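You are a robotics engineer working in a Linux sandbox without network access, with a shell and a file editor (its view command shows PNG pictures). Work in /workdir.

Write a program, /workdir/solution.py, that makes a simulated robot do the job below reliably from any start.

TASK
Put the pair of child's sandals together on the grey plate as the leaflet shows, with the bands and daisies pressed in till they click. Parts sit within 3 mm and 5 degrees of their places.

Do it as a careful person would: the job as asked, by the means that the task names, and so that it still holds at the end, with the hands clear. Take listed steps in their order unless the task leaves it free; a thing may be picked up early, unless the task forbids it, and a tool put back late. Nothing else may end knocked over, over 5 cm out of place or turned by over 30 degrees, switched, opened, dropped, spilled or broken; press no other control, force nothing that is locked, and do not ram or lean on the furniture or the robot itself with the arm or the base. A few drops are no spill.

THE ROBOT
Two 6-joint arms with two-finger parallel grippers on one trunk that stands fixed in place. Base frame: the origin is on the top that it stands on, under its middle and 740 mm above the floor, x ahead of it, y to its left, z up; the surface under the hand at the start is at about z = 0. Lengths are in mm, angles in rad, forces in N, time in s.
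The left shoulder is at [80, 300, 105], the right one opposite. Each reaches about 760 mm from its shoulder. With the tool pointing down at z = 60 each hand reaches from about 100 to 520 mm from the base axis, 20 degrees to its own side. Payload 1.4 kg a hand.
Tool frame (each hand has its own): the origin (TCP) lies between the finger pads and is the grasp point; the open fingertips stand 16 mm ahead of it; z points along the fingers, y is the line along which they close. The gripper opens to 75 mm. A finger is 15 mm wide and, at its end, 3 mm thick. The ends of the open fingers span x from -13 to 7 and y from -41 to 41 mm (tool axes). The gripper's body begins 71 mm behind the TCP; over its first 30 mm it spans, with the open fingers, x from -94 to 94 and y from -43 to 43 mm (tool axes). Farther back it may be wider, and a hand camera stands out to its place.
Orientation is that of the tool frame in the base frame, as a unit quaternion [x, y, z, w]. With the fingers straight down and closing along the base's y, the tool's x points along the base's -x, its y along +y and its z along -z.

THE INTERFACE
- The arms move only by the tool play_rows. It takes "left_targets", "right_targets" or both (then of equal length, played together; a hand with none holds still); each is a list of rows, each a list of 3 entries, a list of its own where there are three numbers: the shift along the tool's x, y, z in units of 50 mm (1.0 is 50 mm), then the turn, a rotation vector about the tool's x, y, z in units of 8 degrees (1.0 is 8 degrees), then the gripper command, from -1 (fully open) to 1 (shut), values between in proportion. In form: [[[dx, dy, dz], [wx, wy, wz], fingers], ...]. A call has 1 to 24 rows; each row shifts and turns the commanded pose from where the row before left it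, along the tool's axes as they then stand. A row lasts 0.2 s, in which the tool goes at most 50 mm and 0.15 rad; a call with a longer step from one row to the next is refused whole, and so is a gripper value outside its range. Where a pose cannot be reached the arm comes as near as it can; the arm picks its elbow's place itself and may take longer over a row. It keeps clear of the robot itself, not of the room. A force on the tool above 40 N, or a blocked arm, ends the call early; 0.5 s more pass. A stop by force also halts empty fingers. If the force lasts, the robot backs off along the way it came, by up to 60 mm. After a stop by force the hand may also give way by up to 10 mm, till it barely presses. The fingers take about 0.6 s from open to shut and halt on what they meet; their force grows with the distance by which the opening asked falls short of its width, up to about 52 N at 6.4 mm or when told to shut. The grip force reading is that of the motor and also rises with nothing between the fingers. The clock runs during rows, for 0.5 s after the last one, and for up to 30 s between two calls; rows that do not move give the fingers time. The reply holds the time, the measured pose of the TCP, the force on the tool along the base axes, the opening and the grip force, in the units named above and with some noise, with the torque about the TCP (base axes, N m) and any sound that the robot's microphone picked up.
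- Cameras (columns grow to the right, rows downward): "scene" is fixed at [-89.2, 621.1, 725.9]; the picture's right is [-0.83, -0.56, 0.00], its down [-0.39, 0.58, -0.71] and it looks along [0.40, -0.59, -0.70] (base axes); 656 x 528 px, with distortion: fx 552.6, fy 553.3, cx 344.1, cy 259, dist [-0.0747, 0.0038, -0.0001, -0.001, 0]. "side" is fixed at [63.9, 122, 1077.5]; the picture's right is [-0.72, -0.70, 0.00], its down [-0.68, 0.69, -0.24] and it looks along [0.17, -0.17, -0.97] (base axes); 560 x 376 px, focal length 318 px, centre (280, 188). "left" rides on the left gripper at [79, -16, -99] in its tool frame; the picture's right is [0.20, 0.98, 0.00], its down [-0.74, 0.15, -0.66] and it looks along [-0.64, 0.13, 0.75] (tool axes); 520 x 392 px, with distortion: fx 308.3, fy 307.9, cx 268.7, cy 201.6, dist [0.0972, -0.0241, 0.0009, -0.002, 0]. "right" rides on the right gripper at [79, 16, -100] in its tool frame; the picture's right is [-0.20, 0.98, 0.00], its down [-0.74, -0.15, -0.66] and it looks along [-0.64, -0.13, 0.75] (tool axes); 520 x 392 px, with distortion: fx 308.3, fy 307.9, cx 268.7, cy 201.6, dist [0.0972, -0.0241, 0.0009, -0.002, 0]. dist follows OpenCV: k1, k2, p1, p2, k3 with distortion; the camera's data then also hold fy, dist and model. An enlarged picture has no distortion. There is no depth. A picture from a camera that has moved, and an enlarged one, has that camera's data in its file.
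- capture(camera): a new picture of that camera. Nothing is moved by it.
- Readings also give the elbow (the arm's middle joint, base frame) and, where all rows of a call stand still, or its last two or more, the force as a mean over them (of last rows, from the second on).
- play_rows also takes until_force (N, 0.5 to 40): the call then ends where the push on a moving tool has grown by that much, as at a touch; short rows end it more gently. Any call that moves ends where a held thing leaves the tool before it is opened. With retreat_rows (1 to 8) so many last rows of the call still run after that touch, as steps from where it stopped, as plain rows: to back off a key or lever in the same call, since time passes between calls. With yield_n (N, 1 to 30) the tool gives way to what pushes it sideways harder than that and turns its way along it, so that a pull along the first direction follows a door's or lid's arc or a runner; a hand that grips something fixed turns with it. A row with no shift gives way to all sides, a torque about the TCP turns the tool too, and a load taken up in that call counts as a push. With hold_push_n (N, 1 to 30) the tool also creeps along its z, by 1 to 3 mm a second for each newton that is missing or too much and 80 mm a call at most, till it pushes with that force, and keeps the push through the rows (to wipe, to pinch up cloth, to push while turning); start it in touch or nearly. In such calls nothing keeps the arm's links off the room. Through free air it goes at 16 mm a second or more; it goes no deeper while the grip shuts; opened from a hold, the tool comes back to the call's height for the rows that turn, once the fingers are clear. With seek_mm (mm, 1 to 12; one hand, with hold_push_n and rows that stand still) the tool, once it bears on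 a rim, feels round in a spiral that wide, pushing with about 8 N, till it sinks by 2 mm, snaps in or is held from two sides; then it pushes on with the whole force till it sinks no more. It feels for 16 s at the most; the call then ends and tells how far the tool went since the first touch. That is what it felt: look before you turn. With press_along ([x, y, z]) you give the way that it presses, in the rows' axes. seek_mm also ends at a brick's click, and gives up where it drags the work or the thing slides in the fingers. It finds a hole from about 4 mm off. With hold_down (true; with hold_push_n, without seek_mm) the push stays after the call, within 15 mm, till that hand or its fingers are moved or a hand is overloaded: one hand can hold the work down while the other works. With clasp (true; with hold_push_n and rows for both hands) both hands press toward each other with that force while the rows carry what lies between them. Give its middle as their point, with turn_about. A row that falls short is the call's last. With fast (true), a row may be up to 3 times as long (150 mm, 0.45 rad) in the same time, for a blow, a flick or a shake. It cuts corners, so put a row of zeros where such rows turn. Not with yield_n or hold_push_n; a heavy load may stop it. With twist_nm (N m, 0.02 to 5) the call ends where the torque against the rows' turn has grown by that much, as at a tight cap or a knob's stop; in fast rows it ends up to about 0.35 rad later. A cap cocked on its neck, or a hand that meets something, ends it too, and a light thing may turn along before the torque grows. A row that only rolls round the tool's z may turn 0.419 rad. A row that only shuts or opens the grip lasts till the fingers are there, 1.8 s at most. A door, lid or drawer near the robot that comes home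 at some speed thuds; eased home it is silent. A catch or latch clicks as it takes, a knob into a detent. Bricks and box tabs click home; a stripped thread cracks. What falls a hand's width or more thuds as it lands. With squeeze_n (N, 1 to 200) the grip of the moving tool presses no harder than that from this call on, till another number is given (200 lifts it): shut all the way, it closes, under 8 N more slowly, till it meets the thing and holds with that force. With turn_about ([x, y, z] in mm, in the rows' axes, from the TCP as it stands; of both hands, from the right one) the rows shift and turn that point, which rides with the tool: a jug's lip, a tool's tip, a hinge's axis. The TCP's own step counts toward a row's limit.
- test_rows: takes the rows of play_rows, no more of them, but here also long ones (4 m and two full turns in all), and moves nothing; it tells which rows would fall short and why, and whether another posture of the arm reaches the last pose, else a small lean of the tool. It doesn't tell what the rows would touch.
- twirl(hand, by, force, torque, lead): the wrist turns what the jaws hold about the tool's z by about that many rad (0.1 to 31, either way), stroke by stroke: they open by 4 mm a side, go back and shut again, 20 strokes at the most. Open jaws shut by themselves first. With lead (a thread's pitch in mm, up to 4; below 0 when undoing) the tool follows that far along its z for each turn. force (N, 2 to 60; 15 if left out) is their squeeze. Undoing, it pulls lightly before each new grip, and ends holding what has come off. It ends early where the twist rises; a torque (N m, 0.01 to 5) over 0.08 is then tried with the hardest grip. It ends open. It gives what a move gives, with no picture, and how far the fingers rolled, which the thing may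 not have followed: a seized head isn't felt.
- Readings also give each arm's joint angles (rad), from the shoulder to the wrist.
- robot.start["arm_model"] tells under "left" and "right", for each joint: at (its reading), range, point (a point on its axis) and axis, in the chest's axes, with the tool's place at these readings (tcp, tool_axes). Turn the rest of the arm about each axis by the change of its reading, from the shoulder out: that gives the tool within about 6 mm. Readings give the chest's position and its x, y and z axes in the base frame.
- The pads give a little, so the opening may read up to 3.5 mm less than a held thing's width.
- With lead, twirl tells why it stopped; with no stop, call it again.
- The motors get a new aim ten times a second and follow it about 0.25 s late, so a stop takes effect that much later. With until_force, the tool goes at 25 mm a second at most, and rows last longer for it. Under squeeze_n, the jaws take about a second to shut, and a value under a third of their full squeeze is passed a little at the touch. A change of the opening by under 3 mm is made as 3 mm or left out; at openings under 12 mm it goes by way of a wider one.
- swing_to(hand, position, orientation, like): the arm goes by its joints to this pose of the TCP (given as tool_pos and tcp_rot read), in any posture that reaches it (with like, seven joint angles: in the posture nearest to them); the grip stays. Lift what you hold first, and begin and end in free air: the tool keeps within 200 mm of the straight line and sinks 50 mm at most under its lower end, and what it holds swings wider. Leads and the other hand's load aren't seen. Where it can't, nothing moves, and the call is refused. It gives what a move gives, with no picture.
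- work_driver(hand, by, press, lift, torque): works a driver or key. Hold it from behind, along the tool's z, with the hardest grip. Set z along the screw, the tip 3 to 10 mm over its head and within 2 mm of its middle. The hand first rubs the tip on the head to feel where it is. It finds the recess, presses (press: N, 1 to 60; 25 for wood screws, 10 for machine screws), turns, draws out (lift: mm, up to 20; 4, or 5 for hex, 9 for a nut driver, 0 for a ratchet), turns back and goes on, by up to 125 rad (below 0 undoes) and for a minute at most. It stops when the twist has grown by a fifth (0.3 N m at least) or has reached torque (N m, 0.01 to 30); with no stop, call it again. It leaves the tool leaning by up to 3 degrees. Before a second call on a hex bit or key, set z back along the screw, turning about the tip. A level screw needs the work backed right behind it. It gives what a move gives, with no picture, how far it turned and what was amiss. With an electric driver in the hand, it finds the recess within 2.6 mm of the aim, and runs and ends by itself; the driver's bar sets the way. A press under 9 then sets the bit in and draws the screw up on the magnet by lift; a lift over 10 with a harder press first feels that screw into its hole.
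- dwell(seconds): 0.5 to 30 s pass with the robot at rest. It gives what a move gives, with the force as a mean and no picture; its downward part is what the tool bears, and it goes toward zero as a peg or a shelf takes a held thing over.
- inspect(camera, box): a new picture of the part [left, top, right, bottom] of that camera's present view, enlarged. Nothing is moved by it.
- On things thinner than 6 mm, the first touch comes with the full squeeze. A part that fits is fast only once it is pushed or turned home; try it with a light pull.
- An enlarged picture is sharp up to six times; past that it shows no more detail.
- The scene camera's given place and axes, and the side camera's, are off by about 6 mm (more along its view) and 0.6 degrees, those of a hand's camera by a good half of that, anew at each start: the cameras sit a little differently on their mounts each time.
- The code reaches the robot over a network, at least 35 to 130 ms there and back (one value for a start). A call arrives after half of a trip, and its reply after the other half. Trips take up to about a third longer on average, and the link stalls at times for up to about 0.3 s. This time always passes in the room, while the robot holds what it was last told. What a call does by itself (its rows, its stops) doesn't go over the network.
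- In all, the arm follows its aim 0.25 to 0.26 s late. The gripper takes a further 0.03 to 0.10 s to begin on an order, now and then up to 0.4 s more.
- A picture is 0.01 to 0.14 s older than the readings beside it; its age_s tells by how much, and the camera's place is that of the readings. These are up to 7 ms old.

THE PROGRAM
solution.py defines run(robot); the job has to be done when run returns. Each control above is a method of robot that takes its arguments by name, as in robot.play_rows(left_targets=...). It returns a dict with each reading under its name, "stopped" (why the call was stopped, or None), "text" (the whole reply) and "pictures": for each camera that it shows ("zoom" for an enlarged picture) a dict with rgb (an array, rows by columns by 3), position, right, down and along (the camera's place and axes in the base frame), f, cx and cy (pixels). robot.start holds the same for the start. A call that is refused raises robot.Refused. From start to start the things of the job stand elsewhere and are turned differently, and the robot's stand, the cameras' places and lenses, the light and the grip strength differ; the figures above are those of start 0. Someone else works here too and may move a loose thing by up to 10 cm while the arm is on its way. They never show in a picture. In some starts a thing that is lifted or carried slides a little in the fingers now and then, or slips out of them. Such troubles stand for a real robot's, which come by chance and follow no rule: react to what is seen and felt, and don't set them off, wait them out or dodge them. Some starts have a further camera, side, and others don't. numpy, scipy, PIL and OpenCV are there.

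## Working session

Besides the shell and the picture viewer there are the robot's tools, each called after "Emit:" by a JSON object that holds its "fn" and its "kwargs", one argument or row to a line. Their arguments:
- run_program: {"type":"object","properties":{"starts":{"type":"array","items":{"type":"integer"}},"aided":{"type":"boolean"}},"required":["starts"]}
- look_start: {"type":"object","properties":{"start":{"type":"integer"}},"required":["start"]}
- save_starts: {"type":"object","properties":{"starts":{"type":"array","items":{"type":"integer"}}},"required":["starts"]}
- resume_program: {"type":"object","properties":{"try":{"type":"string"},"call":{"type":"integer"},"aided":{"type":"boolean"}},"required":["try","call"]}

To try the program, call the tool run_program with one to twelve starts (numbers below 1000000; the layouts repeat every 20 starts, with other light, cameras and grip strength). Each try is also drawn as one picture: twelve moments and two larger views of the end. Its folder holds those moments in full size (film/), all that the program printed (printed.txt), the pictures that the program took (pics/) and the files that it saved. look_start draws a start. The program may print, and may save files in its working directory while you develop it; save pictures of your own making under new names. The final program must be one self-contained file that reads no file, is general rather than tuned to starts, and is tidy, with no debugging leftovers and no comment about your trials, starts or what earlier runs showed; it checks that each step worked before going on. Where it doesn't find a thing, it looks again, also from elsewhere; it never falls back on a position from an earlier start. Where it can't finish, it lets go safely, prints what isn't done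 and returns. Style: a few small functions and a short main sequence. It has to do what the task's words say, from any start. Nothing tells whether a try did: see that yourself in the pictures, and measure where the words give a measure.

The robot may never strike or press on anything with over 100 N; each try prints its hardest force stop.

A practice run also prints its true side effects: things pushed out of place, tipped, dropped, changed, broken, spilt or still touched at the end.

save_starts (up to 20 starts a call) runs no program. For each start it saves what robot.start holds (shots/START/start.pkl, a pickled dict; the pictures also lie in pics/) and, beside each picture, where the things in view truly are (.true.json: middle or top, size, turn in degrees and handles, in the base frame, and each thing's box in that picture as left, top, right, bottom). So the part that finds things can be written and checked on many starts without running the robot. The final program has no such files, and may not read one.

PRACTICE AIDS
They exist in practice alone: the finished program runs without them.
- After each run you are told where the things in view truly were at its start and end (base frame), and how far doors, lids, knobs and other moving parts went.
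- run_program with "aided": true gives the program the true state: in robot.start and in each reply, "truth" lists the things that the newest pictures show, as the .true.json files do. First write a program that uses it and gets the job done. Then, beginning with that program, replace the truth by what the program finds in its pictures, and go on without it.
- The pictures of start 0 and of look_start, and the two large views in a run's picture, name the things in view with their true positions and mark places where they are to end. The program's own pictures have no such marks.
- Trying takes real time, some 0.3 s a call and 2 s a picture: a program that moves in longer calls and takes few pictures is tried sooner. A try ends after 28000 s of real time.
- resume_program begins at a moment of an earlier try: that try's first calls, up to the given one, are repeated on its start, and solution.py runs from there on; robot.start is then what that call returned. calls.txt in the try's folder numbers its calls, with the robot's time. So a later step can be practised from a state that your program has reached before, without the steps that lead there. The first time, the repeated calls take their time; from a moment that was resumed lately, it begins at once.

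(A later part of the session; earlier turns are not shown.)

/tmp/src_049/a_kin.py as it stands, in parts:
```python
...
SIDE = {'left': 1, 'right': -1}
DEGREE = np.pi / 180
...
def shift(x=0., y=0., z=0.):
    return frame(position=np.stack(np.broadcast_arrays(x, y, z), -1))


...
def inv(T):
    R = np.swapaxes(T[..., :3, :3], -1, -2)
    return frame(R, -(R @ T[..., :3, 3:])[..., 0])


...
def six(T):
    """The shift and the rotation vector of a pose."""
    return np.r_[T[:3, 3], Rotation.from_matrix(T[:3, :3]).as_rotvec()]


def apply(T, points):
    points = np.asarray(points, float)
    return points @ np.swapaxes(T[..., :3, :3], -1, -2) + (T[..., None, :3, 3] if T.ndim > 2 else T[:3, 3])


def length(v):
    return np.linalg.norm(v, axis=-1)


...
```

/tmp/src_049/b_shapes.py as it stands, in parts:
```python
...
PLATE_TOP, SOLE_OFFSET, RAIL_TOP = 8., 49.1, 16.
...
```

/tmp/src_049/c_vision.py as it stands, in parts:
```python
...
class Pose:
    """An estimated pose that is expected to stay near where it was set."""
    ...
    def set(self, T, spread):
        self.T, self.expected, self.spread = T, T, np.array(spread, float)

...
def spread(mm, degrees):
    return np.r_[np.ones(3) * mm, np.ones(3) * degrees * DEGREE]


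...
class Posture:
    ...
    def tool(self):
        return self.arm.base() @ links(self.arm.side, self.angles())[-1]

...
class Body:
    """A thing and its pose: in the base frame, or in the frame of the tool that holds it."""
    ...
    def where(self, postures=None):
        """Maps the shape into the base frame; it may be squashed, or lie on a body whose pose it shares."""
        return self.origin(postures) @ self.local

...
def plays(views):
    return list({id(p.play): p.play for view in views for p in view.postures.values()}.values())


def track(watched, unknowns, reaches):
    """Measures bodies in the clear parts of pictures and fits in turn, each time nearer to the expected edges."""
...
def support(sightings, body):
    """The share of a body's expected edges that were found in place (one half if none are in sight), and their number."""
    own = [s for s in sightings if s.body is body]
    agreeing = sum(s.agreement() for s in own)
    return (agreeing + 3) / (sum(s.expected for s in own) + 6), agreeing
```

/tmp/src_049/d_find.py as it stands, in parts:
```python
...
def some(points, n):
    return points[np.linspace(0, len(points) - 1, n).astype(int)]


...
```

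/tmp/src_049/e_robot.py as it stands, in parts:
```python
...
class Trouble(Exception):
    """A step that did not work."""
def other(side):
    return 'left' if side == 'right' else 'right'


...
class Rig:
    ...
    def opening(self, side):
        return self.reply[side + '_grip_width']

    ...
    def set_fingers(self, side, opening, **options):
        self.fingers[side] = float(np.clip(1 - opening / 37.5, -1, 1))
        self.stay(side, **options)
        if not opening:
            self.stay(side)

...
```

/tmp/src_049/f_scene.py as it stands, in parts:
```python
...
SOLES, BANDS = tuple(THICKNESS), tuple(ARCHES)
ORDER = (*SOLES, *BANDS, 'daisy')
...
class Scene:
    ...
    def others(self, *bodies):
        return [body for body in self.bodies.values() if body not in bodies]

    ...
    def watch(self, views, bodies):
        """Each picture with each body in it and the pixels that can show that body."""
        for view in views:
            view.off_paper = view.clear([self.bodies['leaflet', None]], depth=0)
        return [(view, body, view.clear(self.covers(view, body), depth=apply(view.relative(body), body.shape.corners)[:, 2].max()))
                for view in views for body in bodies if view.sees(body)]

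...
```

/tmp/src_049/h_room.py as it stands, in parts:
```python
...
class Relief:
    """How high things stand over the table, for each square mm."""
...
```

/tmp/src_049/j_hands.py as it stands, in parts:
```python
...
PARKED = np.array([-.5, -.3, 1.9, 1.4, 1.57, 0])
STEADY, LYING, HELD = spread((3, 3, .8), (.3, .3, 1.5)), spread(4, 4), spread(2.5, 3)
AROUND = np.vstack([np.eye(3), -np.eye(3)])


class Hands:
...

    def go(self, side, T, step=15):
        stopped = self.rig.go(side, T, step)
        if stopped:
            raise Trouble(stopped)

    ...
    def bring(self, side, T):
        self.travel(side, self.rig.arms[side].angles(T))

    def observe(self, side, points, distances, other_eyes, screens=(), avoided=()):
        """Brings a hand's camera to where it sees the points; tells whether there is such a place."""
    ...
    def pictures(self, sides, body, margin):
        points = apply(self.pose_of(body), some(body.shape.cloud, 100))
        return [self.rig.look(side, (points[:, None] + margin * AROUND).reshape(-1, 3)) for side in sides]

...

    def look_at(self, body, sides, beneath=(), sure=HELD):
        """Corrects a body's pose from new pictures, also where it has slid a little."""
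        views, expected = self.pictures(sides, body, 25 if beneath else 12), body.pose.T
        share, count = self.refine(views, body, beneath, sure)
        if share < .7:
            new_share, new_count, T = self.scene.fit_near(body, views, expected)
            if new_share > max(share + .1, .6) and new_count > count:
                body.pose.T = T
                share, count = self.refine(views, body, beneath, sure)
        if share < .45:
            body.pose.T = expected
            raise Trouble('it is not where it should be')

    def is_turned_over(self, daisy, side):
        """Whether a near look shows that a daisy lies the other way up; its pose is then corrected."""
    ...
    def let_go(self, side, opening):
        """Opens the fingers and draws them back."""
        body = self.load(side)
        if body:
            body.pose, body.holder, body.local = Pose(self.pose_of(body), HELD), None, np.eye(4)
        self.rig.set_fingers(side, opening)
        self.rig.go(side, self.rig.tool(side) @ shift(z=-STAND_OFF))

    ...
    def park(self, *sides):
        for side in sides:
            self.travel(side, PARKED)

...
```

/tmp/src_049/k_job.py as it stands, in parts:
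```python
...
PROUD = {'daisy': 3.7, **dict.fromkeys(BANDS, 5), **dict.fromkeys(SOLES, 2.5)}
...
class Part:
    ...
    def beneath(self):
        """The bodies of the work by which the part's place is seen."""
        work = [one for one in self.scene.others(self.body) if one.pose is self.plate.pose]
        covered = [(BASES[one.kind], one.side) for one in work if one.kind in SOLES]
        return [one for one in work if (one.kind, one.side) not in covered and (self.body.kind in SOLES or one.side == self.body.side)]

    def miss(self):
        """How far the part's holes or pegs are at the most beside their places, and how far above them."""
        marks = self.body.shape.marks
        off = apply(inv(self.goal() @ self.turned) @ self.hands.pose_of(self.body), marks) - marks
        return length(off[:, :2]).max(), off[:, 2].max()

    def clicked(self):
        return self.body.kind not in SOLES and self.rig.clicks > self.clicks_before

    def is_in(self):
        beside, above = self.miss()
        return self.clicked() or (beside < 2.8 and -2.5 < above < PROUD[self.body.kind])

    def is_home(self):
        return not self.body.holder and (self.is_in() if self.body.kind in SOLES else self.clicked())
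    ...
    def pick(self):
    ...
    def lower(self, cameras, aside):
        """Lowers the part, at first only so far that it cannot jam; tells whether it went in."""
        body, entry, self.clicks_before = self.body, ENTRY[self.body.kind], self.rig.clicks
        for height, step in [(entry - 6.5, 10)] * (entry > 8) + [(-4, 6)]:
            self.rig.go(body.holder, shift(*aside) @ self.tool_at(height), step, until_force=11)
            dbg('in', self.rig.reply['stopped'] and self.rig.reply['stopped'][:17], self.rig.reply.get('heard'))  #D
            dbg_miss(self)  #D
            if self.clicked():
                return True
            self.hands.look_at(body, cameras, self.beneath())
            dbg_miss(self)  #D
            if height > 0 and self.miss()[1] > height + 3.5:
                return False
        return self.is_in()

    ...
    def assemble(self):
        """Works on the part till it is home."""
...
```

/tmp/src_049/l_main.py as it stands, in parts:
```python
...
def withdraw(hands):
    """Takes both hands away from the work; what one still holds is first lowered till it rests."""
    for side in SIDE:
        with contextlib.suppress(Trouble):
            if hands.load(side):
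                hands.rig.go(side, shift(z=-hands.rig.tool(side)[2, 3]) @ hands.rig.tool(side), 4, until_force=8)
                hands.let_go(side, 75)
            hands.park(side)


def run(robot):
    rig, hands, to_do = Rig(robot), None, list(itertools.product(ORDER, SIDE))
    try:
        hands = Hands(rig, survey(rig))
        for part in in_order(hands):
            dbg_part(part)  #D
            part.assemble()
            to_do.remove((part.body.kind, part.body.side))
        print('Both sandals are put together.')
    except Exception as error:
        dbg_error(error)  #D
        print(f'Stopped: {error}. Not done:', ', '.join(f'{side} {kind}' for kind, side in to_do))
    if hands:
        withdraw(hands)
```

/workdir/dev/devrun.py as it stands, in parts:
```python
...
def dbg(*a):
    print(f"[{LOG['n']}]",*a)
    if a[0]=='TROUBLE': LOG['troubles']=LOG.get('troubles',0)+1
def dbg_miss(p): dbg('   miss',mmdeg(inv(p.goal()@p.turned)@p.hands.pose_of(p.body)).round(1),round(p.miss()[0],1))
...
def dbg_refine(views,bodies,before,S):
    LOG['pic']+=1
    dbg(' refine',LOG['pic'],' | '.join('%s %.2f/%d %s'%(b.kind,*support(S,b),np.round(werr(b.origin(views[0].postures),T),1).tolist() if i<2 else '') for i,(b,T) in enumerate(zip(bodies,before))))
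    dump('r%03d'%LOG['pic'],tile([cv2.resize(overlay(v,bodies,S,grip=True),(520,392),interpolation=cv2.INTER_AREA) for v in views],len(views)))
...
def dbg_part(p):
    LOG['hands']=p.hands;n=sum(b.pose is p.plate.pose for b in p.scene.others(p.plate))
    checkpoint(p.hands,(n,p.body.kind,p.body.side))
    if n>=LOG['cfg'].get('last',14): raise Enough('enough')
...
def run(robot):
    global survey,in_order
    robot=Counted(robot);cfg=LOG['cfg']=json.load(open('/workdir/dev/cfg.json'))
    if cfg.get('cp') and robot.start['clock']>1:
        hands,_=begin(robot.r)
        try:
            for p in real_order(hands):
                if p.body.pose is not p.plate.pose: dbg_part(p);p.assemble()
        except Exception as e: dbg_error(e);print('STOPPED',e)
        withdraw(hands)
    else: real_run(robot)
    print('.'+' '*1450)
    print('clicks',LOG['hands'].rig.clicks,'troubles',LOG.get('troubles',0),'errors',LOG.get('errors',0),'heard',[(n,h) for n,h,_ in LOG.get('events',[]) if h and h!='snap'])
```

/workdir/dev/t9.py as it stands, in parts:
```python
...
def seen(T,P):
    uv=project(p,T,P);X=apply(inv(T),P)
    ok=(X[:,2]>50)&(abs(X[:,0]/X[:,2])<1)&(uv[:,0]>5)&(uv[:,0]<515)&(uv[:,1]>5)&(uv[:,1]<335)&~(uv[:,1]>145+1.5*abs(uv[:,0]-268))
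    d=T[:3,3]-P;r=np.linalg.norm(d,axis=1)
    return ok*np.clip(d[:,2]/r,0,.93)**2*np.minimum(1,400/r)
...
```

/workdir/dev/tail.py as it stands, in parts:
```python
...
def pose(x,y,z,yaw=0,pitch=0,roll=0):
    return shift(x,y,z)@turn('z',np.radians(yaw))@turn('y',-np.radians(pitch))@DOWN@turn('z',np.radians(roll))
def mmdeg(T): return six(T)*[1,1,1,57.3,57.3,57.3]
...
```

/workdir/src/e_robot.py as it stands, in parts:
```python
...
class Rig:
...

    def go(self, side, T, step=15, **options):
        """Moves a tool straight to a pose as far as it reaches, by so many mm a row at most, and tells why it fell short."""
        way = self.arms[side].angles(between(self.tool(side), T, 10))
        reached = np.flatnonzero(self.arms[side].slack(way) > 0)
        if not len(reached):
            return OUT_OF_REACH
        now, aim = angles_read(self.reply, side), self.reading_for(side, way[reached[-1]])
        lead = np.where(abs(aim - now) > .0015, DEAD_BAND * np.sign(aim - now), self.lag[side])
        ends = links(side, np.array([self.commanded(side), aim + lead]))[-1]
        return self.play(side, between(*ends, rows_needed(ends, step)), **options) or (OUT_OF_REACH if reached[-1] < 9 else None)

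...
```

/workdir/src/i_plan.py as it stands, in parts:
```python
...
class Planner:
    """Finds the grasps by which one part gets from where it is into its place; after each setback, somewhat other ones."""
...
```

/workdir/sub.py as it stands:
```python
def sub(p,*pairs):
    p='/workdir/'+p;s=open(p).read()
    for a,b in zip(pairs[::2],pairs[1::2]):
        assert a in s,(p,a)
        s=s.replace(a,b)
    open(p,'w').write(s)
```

View /workdir/pics/m.png

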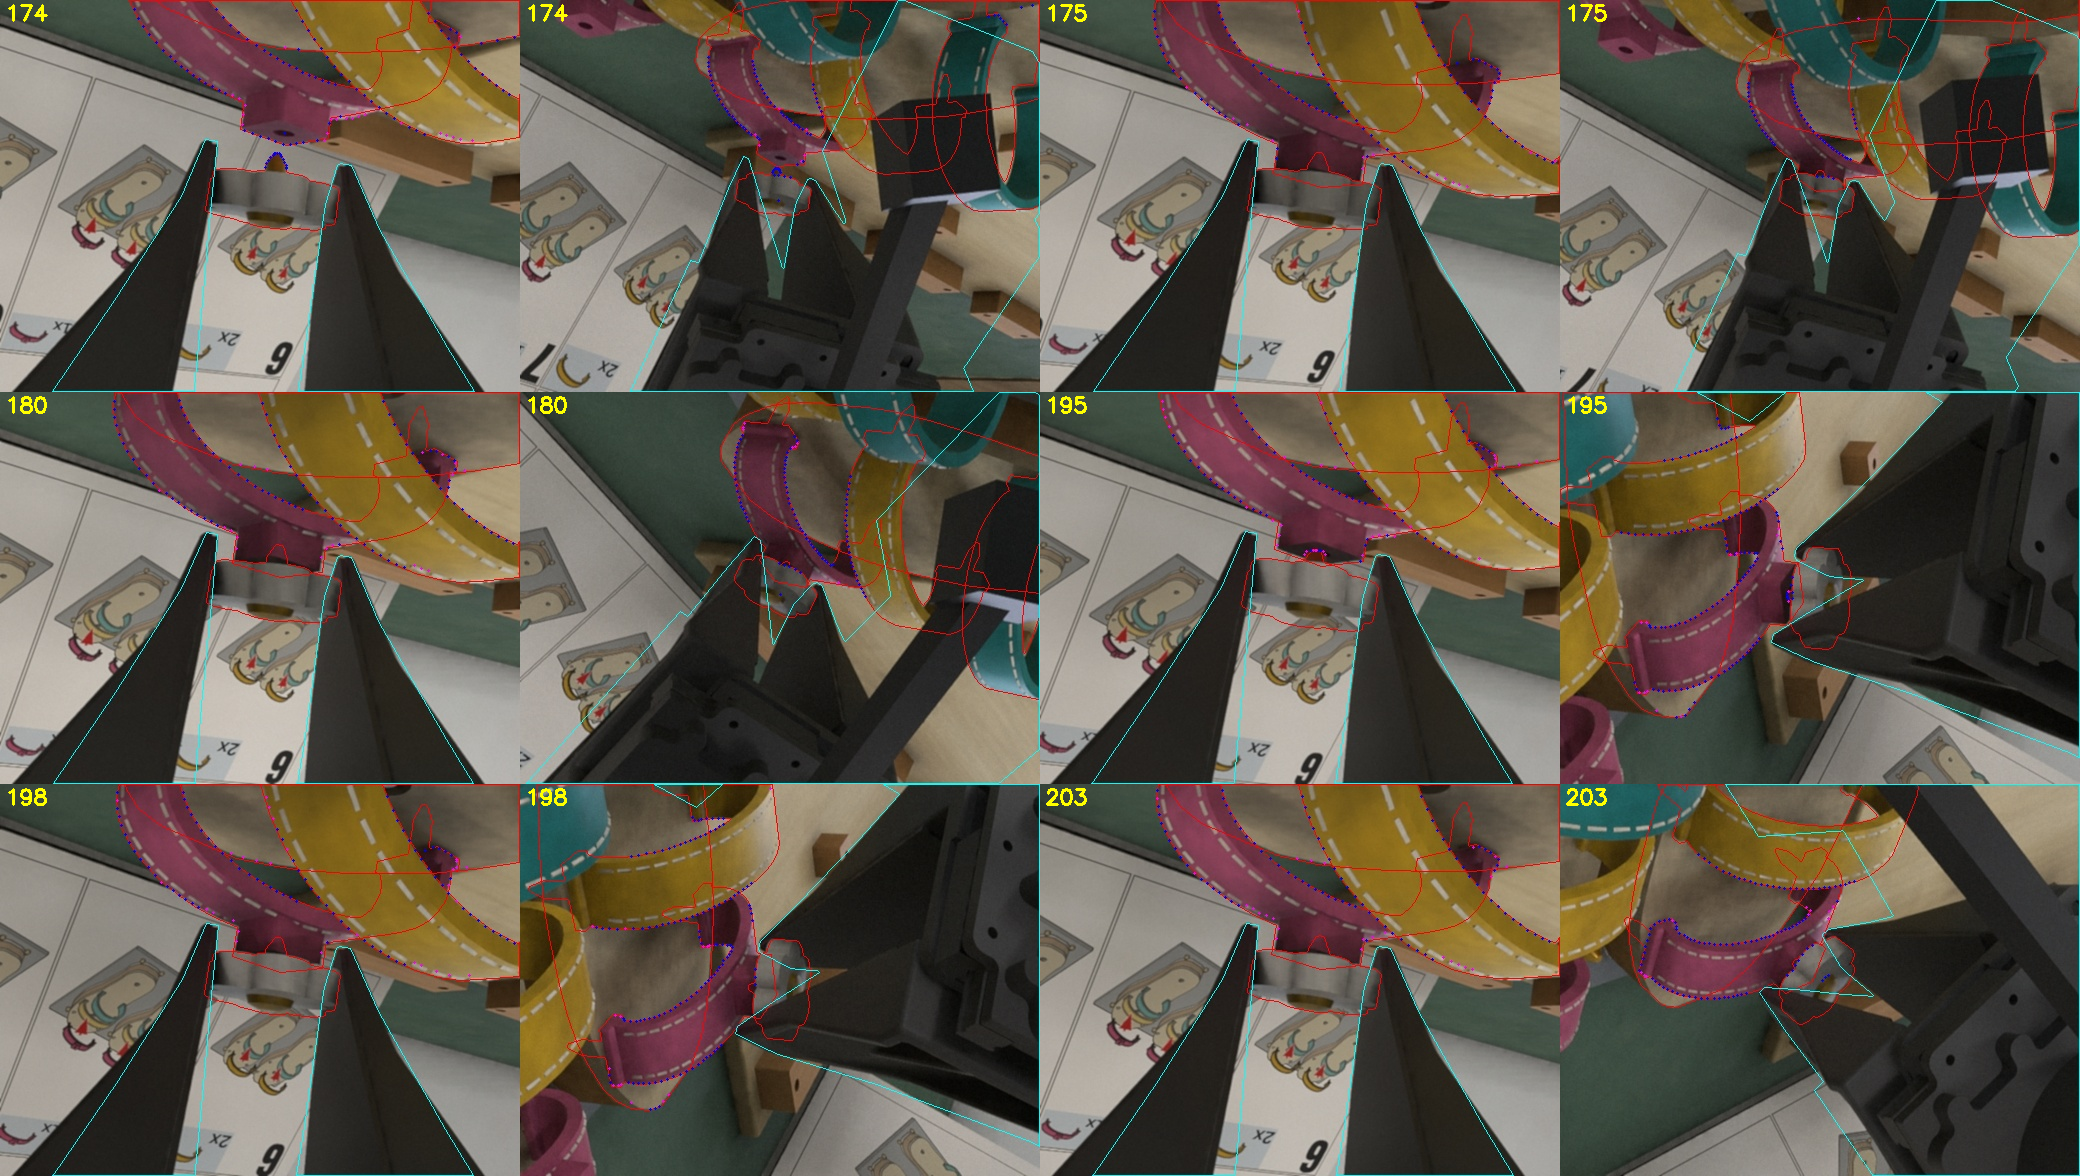

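```bash
cd /workdir; python - <<'E'
from sub import sub
sub('src/j_hands.py',
'''    def look_at(self, body, sides, beneath=(), sure=HELD):
        """Corrects a body's pose from new pictures, also where it has slid a little."""
''','''    def look_at(self, body, sides, beneath=(), sure=HELD, hidden=False):
        """Corrects a body's pose from new pictures, also where it has slid a little; a hidden one need not be recognised."""
''',
'''            body.pose.T = expected
            raise Trouble('it is not where it should be')
''','''            body.pose.T = expected
            if not hidden:
                raise Trouble('it is not where it should be')
''',
'''STEADY, LYING, HELD = spread((3, 3, .8), (.3, .3, 1.5)), spread(4, 4), spread(2.5, 3)
''','''STEADY, LYING, HELD = spread((3, 3, .8), (.3, .3, 1.5)), spread(4, 4), spread(2.5, 3)
SLIDING = spread((4, 4, .01), (.01, .01, 2))
''')
sub('src/k_job.py',
'''        beside, above = self.miss()
        return self.clicked() or (beside < 2.8 and -2.5 < above < PROUD[self.body.kind])
''','''        beside, above = self.miss()
        on_fingertips = 2 if self.body.holder and self.body.kind == 'tread' else 0
        return self.clicked() or (beside < 2.8 and -2.5 < above < PROUD[self.body.kind] + on_fingertips)
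''',
'''            self.hands.look_at(body, cameras, self.beneath())
            dbg_miss(self)  #D
            if height > 0''','''            self.hands.look_at(body, cameras, self.beneath(), hidden=body.kind == 'daisy')
            dbg_miss(self)  #D
            if height > 0''')
open('src/k_job.py','a').write('''

class Sandal:
    """A finished sandal, which the pressing may have pushed off its print."""

    def __init__(self, hands, side):
        self.hands, self.rig, self.scene, self.side = hands, hands.rig, hands.scene, side
        self.plate, self.parts = self.scene.bodies['plate', None], {kind: self.scene.bodies[kind, side] for kind in ORDER}

    def look(self, hand):
        """Measures where it stands on the plate; tells whether both were seen."""
        plate, shown = self.plate, [self.plate, *[self.parts[kind] for kind in ('footbed', *BANDS)]]
        views = self.hands.pictures([hand], plate, 10)
        watched = self.scene.watch(views, shown)
        plate.pose.set(plate.pose.T, STEADY)
        track(watched, [plate.pose] + plays(views), (8, 5, 3))
        plate.pose.set(plate.pose.T, SLIDING)
        own = Pose(plate.pose.T, SLIDING)
        for part in self.parts.values():
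            part.pose = own
        before = [one.where() for one in shown]  #D
        sightings = track(self.scene.watch(views, shown), [plate.pose, own], (5, 3, 2, 1.2))
        dbg_refine(views, shown, [one.pose.T for one in shown], sightings)  #D
        for part in self.parts.values():
            part.pose, part.local = plate.pose, inv(plate.pose.T) @ part.where()
        dbg('SANDAL', self.side, hand, mmdeg(self.off()).round(1))  #D
        return all(share > .5 and count > 25 for share, count in [support(sightings, one) for one in shown[:2]])

    def place(self):
        return self.plate.where() @ shift(0, SIDE[self.side] * SOLE_OFFSET, self.parts['footbed'].local[2, 3])

    def off(self):
        return inv(self.place()) @ self.parts['footbed'].where()

    def is_within(self, mm):
        off = six(self.off())
        return length(off[:2]) < mm and abs(off[5]) < mm * DEGREE

    def check(self):
        """Looks at it from above, if need be with either hand; tells whether it stands on its print."""
        points = apply(self.plate.where(), some(self.plate.shape.cloud, 60))
        for hand in (self.side, other(self.side)):
            self.hands.park(other(hand))
            if self.hands.observe(hand, points, (260, 360), []) and self.look(hand):
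                return self.is_within(2.2)
        raise Trouble(f'the {self.side} sandal cannot be made out')

    def slide(self):
        """Takes it by the sides of its heel and slides it onto its print."""
        hands, rig, cork = self.hands, self.rig, self.parts['cork']
        plan = Planner(rig, Body('cork', self.side, cork.shape, cork.where()), cork.where(), Relief(self.scene.others()), 0)
        hand, i, _ = plan.pick()
        hands.park(other(hand))
        rig.set_fingers(hand, plan.grasps.openings[i])
        hands.bring(hand, cork.where() @ plan.grasps.before[i])
        try:
            for short in (16, 0):
                self.look(hand)
                hands.go(hand, cork.where() @ plan.grasps.poses[i] @ shift(z=-short), 9, until_force=12)
            rig.set_fingers(hand, 0, squeeze_n=12)
            dbg('grip', hand, rig.opening(hand))  #D
            for _ in range(4):
                if self.look(hand) and not self.is_within(.8):
                    hands.go(hand, self.place() @ inv(self.parts['footbed'].where()) @ rig.tool(hand), until_force=10)
        finally:
            hands.let_go(hand, plan.grasps.openings[i])

    def square_up(self):
        for _ in range(4):
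            if self.check():
                return
            with contextlib.suppress(Trouble):
                self.slide()
        raise Trouble(f'the {self.side} sandal stands off its print')
''')
sub('src/j_hands.py','''    def go(self, side, T, step=15):
        stopped = self.rig.go(side, T, step)
''','''    def go(self, side, T, step=15, **options):
        stopped = self.rig.go(side, T, step, **options)
''')
sub('src/l_main.py','''list(itertools.product(ORDER, SIDE))
''','''list(itertools.product((*ORDER, 'final check'), SIDE))
''','''        print('Both sandals are put together.')
''','''        for side in SIDE:
            Sandal(hands, side).square_up()
            to_do.remove(('final check', side))
        print('Both sandals are put together.')
''')
sub('dev/devrun.py','''                if p.body.pose is not p.plate.pose: dbg_part(p);p.assemble()
''','''                if p.body.pose is not p.plate.pose: dbg_part(p);p.assemble()
            for side in SIDE: Sandal(hands,side).square_up()
''')
E
echo '{"cp":["050_start95",1256]}' > dev/cfg.json; ./build.sh dev/tail.py dev/devrun.py
```

```text
(no output)
```

Emit:
{"fn": "resume_program", "kwargs": {
  "try": "050_start95",
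  "call": 1256
}}

```text
start 95: the program ran to its end; ended at 1529 s after 104 calls; force stops 0; side effects: none; picture: runs/052_start95/film.png
truly, at the start (base frame, mm): sandal assembly plate middle [312.0, 128.0, 8.0], turned -95.0 degrees; left sandal tread middle [323.0, 307.0, 29.0], turned 0.0 degrees; left cork platform middle [323.0, 407.0, 23.0], turned 0.0 degrees; left footbed middle [323.0, 507.0, 19.0], turned 0.0 degrees; right sandal tread middle [306.0, -66.0, 29.0], turned 2.0 degrees; right cork platform middle [310.0, -166.0, 23.0], turned 2.0 degrees; right footbed middle [314.0, -266.0, 19.0], turned 2.0 degrees; instep band middle [497.0, 557.0, 20.0], turned 102.0 degrees; middle band middle [501.0, 303.0, 32.0], turned 0.0 degrees; left toe band middle [501.0, 413.0, 31.0], turned 0.0 degrees; daisy stud middle [462.0, 364.0, 17.0], turned -68.0 degrees; instep band middle [539.0, -123.0, 8.0], turned -160.0 degrees; middle band middle [483.0, -54.0, 32.0], turned 2.0 degrees; right toe band middle [465.0, -134.0, 16.0], turned -100.0 degrees; daisy stud middle [461.0, -274.0, 15.0], turned 96.0 degrees; duster middle [264.0, 655.0, 19.0], its own corners [[333.0, 700.0, 1.0], [312.0, 626.0, 18.0], [174.0, 604.0, 1.0], [177.0, 686.0, 11.0]], 24% lying open
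truly, at the end (base frame, mm): sandal assembly plate middle [312.0, 128.0, 8.0], turned -95.0 degrees; left sandal tread middle [318.0, 177.0, 21.0], turned -5.0 degrees; left cork platform middle [318.0, 177.0, 21.0], turned -5.0 degrees; left footbed middle [318.0, 177.0, 31.0], turned -5.0 degrees; right sandal tread middle [307.0, 78.0, 21.0], turned -6.0 degrees; right cork platform middle [307.0, 78.0, 21.0], turned -6.0 degrees; right footbed middle [307.0, 78.0, 31.0], turned -6.0 degrees; instep band middle [312.0, 181.0, 51.0], turned 175.0 degrees; middle band middle [351.0, 174.0, 43.0], turned 175.0 degrees; left toe band middle [390.0, 168.0, 42.0], turned -5.0 degrees; daisy stud middle [390.0, 168.0, 64.0], turned -35.0 degrees; instep band middle [301.0, 75.0, 51.0], turned -6.0 degrees; middle band middle [341.0, 75.0, 43.0], turned -6.0 degrees; right toe band middle [380.0, 73.0, 42.0], turned 174.0 degrees; daisy stud middle [380.0, 73.0, 64.0], turned 144.0 degrees; left sandal parts board middle [366.0, 408.0, 11.0], turned -90.0 degrees
0.0, 0.0, 0.0, 0.0] | instep 0.53/83  | middle 0.71/69  | toe 0.85/68 
[1344] SANDAL left left [ 1.5 -2.9  0.   0.  -0.   0.6]
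[1345]  refine 17 plate 0.49/16 [0.0, 0.0, 0.0, 0.0, 0.0, 0.0] | footbed 0.79/60 [0.0, 0.0, 0.0, 0.0, 0.0, 0.0] | instep 0.55/86  | middle 0.74/72  | toe 0.84/67 
[1345] SANDAL left left [ 1.3 -3.1  0.   0.  -0.   0.8]
[1346]  refine 18 plate 0.40/13 [0.0, 0.0, 0.0, 0.0, 0.0, 0.0] | footbed 0.79/60 [0.0, 0.0, 0.0, 0.0, 0.0, 0.0] | instep 0.52/80  | middle 0.74/72  | toe 0.82/67 
[1346] SANDAL left left [ 1.3 -3.6  0.   0.  -0.   0.7]
[1352]  refine 19 plate 0.93/65 [0.0, 0.0, 0.0, 0.0, 0.0, 0.0] | footbed 0.97/138 [0.0, 0.0, 0.0, 0.0, 0.0, 0.0] | instep 0.71/95  | middle 0.94/118  | toe 0.80/78 
[1352] SANDAL left left [ 1.1 -0.7 -0.   0.   0.   0.2]
[1358]  refine 20 plate 0.89/73 [0.0, 0.0, 0.0, 0.0, 0.0, 0.0] | footbed 0.97/112 [0.0, 0.0, 0.0, 0.0, 0.0, 0.0] | instep 0.77/109  | middle 0.87/128  | toe 0.87/77 
[1358] SANDAL right right [-0.7  0.2 -0.  -0.  -0.  -0.8]
.                                                                                                                                                                                                                                                                                                                                                                                                                                                                                                                                                                                                                                                                                                                                                                                                                                                                                                                                                                                                                                                                                                                                                                                                                                                                                                                                                                                                                                                                                                          
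clicks 8 troubles 0 errors 0 heard []
```

```bash
cd /workdir && cat dev/cfg.json && wc -l src/*.py && sed -n '/^class Sandal/,$p' src/k_job.py && cat src/l_main.py
```

```text
{"cp":["050_start95",1256]}
   136 src/a_kin.py
   220 src/b_shapes.py
   389 src/c_vision.py
   189 src/d_find.py
   128 src/e_robot.py
   105 src/f_scene.py
    91 src/g_survey.py
   145 src/h_room.py
   201 src/i_plan.py
   172 src/j_hands.py
   308 src/k_job.py
    36 src/l_main.py
  2120 total
class Sandal:
    """A finished sandal, which the pressing may have pushed off its print."""

    def __init__(self, hands, side):
        self.hands, self.rig, self.scene, self.side = hands, hands.rig, hands.scene, side
        self.plate, self.parts = self.scene.bodies['plate', None], {kind: self.scene.bodies[kind, side] for kind in ORDER}

    def look(self, hand):
        """Measures where it stands on the plate; tells whether both were seen."""
        plate, shown = self.plate, [self.plate, *[self.parts[kind] for kind in ('footbed', *BANDS)]]
        views = self.hands.pictures([hand], plate, 10)
        watched = self.scene.watch(views, shown)
        plate.pose.set(plate.pose.T, STEADY)
        track(watched, [plate.pose] + plays(views), (8, 5, 3))
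        plate.pose.set(plate.pose.T, SLIDING)
        own = Pose(plate.pose.T, SLIDING)
        for part in self.parts.values():
            part.pose = own
        before = [one.where() for one in shown]  #D
        sightings = track(self.scene.watch(views, shown), [plate.pose, own], (5, 3, 2, 1.2))
        dbg_refine(views, shown, [one.pose.T for one in shown], sightings)  #D
        for part in self.parts.values():
            part.pose, part.local = plate.pose, inv(plate.pose.T) @ part.where()
        dbg('SANDAL', self.side, hand, mmdeg(self.off()).round(1))  #D
        return all(share > .5 and count > 25 for share, count in [support(sightings, one) for one in shown[:2]])

    def place(self):
        return self.plate.where() @ shift(0, SIDE[self.side] * SOLE_OFFSET, self.parts['footbed'].local[2, 3])

    def off(self):
        return inv(self.place()) @ self.parts['footbed'].where()

    def is_within(self, mm):
        off = six(self.off())
        return length(off[:2]) < mm and abs(off[5]) < mm * DEGREE

    def check(self):
        """Looks at it from above, if need be with either hand; tells whether it stands on its print."""
        points = apply(self.plate.where(), some(self.plate.shape.cloud, 60))
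        for hand in (self.side, other(self.side)):
            self.hands.park(other(hand))
            if self.hands.observe(hand, points, (260, 360), []) and self.look(hand):
                return self.is_within(2.2)
        raise Trouble(f'the {self.side} sandal cannot be made out')

    def slide(self):
        """Takes it by the sides of its heel and slides it onto its print."""
        hands, rig, cork = self.hands, self.rig, self.parts['cork']
        plan = Planner(rig, Body('cork', self.side, cork.shape, cork.where()), cork.where(), Relief(self.scene.others()), 0)
        hand, i, _ = plan.pick()
        hands.park(other(hand))
        rig.set_fingers(hand, plan.grasps.openings[i])
        hands.bring(hand, cork.where() @ plan.grasps.before[i])
        try:
            for short in (16, 0):
                self.look(hand)
                hands.go(hand, cork.where() @ plan.grasps.poses[i] @ shift(z=-short), 9, until_force=12)
            rig.set_fingers(hand, 0, squeeze_n=12)
            dbg('grip', hand, rig.opening(hand))  #D
            for _ in range(4):
                if self.look(hand) and not self.is_within(.8):
                    hands.go(hand, self.place() @ inv(self.parts['footbed'].where()) @ rig.tool(hand), until_force=10)
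        finally:
            hands.let_go(hand, plan.grasps.openings[i])

    def square_up(self):
        for _ in range(4):
            if self.check():
                return
            with contextlib.suppress(Trouble):
                self.slide()
        raise Trouble(f'the {self.side} sandal stands off its print')


def in_order(hands):
    """The parts in the leaflet's order; of a pair, first the one that lies in the other's way."""
    for kind in ORDER:
        first, second = [Part(hands, kind, side) for side in SIDE]
        yield from (first, second) if first.hinders(second) >= second.hinders(first) else (second, first)


def withdraw(hands):
    """Takes both hands away from the work; what one still holds is first lowered till it rests."""
    for side in SIDE:
        with contextlib.suppress(Trouble):
            if hands.load(side):
                hands.rig.go(side, shift(z=-hands.rig.tool(side)[2, 3]) @ hands.rig.tool(side), 4, until_force=8)
                hands.let_go(side, 75)
            hands.park(side)


def run(robot):
    rig, hands, to_do = Rig(robot), None, list(itertools.product((*ORDER, 'final check'), SIDE))
    try:
        hands = Hands(rig, survey(rig))
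        for part in in_order(hands):
            dbg_part(part)  #D
            part.assemble()
            to_do.remove((part.body.kind, part.body.side))
        for side in SIDE:
            Sandal(hands, side).square_up()
            to_do.remove(('final check', side))
        print('Both sandals are put together.')
    except Exception as error:
        dbg_error(error)  #D
        print(f'Stopped: {error}. Not done:', ', '.join(f'{side} {kind}' for kind, side in to_do))
    if hands:
        withdraw(hands)
```

```bash
cd /workdir && grep -n "SANDAL" runs/052_start95/printed.txt | head -40; cat build.sh final.sh chk.py
```

```text
33:[1329] SANDAL left left [ 1.8 -1.4 -0.  -0.  -0.   1.5]
35:[1333] SANDAL left left [ 1.9 -1.4  0.   0.  -0.   1.6]
37:[1336] SANDAL left left [ 2.1 -1.2  0.   0.  -0.   1.8]
40:[1341] SANDAL left left [ 2.2 -1.3  0.   0.  -0.   1.8]
42:[1344] SANDAL left left [ 1.5 -2.9  0.   0.  -0.   0.6]
44:[1345] SANDAL left left [ 1.3 -3.1  0.   0.  -0.   0.8]
46:[1346] SANDAL left left [ 1.3 -3.6  0.   0.  -0.   0.7]
48:[1352] SANDAL left left [ 1.1 -0.7 -0.   0.   0.   0.2]
50:[1358] SANDAL right right [-0.7  0.2 -0.  -0.  -0.  -0.8]
#!/bin/bash
# usage: build.sh [dev files...]
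cd /workdir; cat src/[a-z]_*.py "$@" > solution.py; python -m pyflakes solution.py 2>/dev/null | head; python -c "import ast;ast.parse(open('solution.py').read())"
#!/bin/bash
cd /workdir; cat src/[a-z]_*.py | grep -v '#D$' > solution.py; python -c "import ast;ast.parse(open('solution.py').read())"; grep -n -i -E "dbg|debug" solution.py; wc solution.py
import sys,glob,re
for r in sys.argv[1:]:
    for d in sorted(glob.glob(f'/workdir/runs/{r}*')):
        t=open(d+'/printed.txt').read()
        print('==',d[14:],t.strip().split('\n')[-1][:100])
        for l in t.split('\n'):
            if re.search(r'TROUBLE|Stopped|STOPPED|Error|HEARD [^s]|put down|press .* None \[|in stopped in row 1 ',l): print('   ',l[:170].replace('stopped in row','row'))
```

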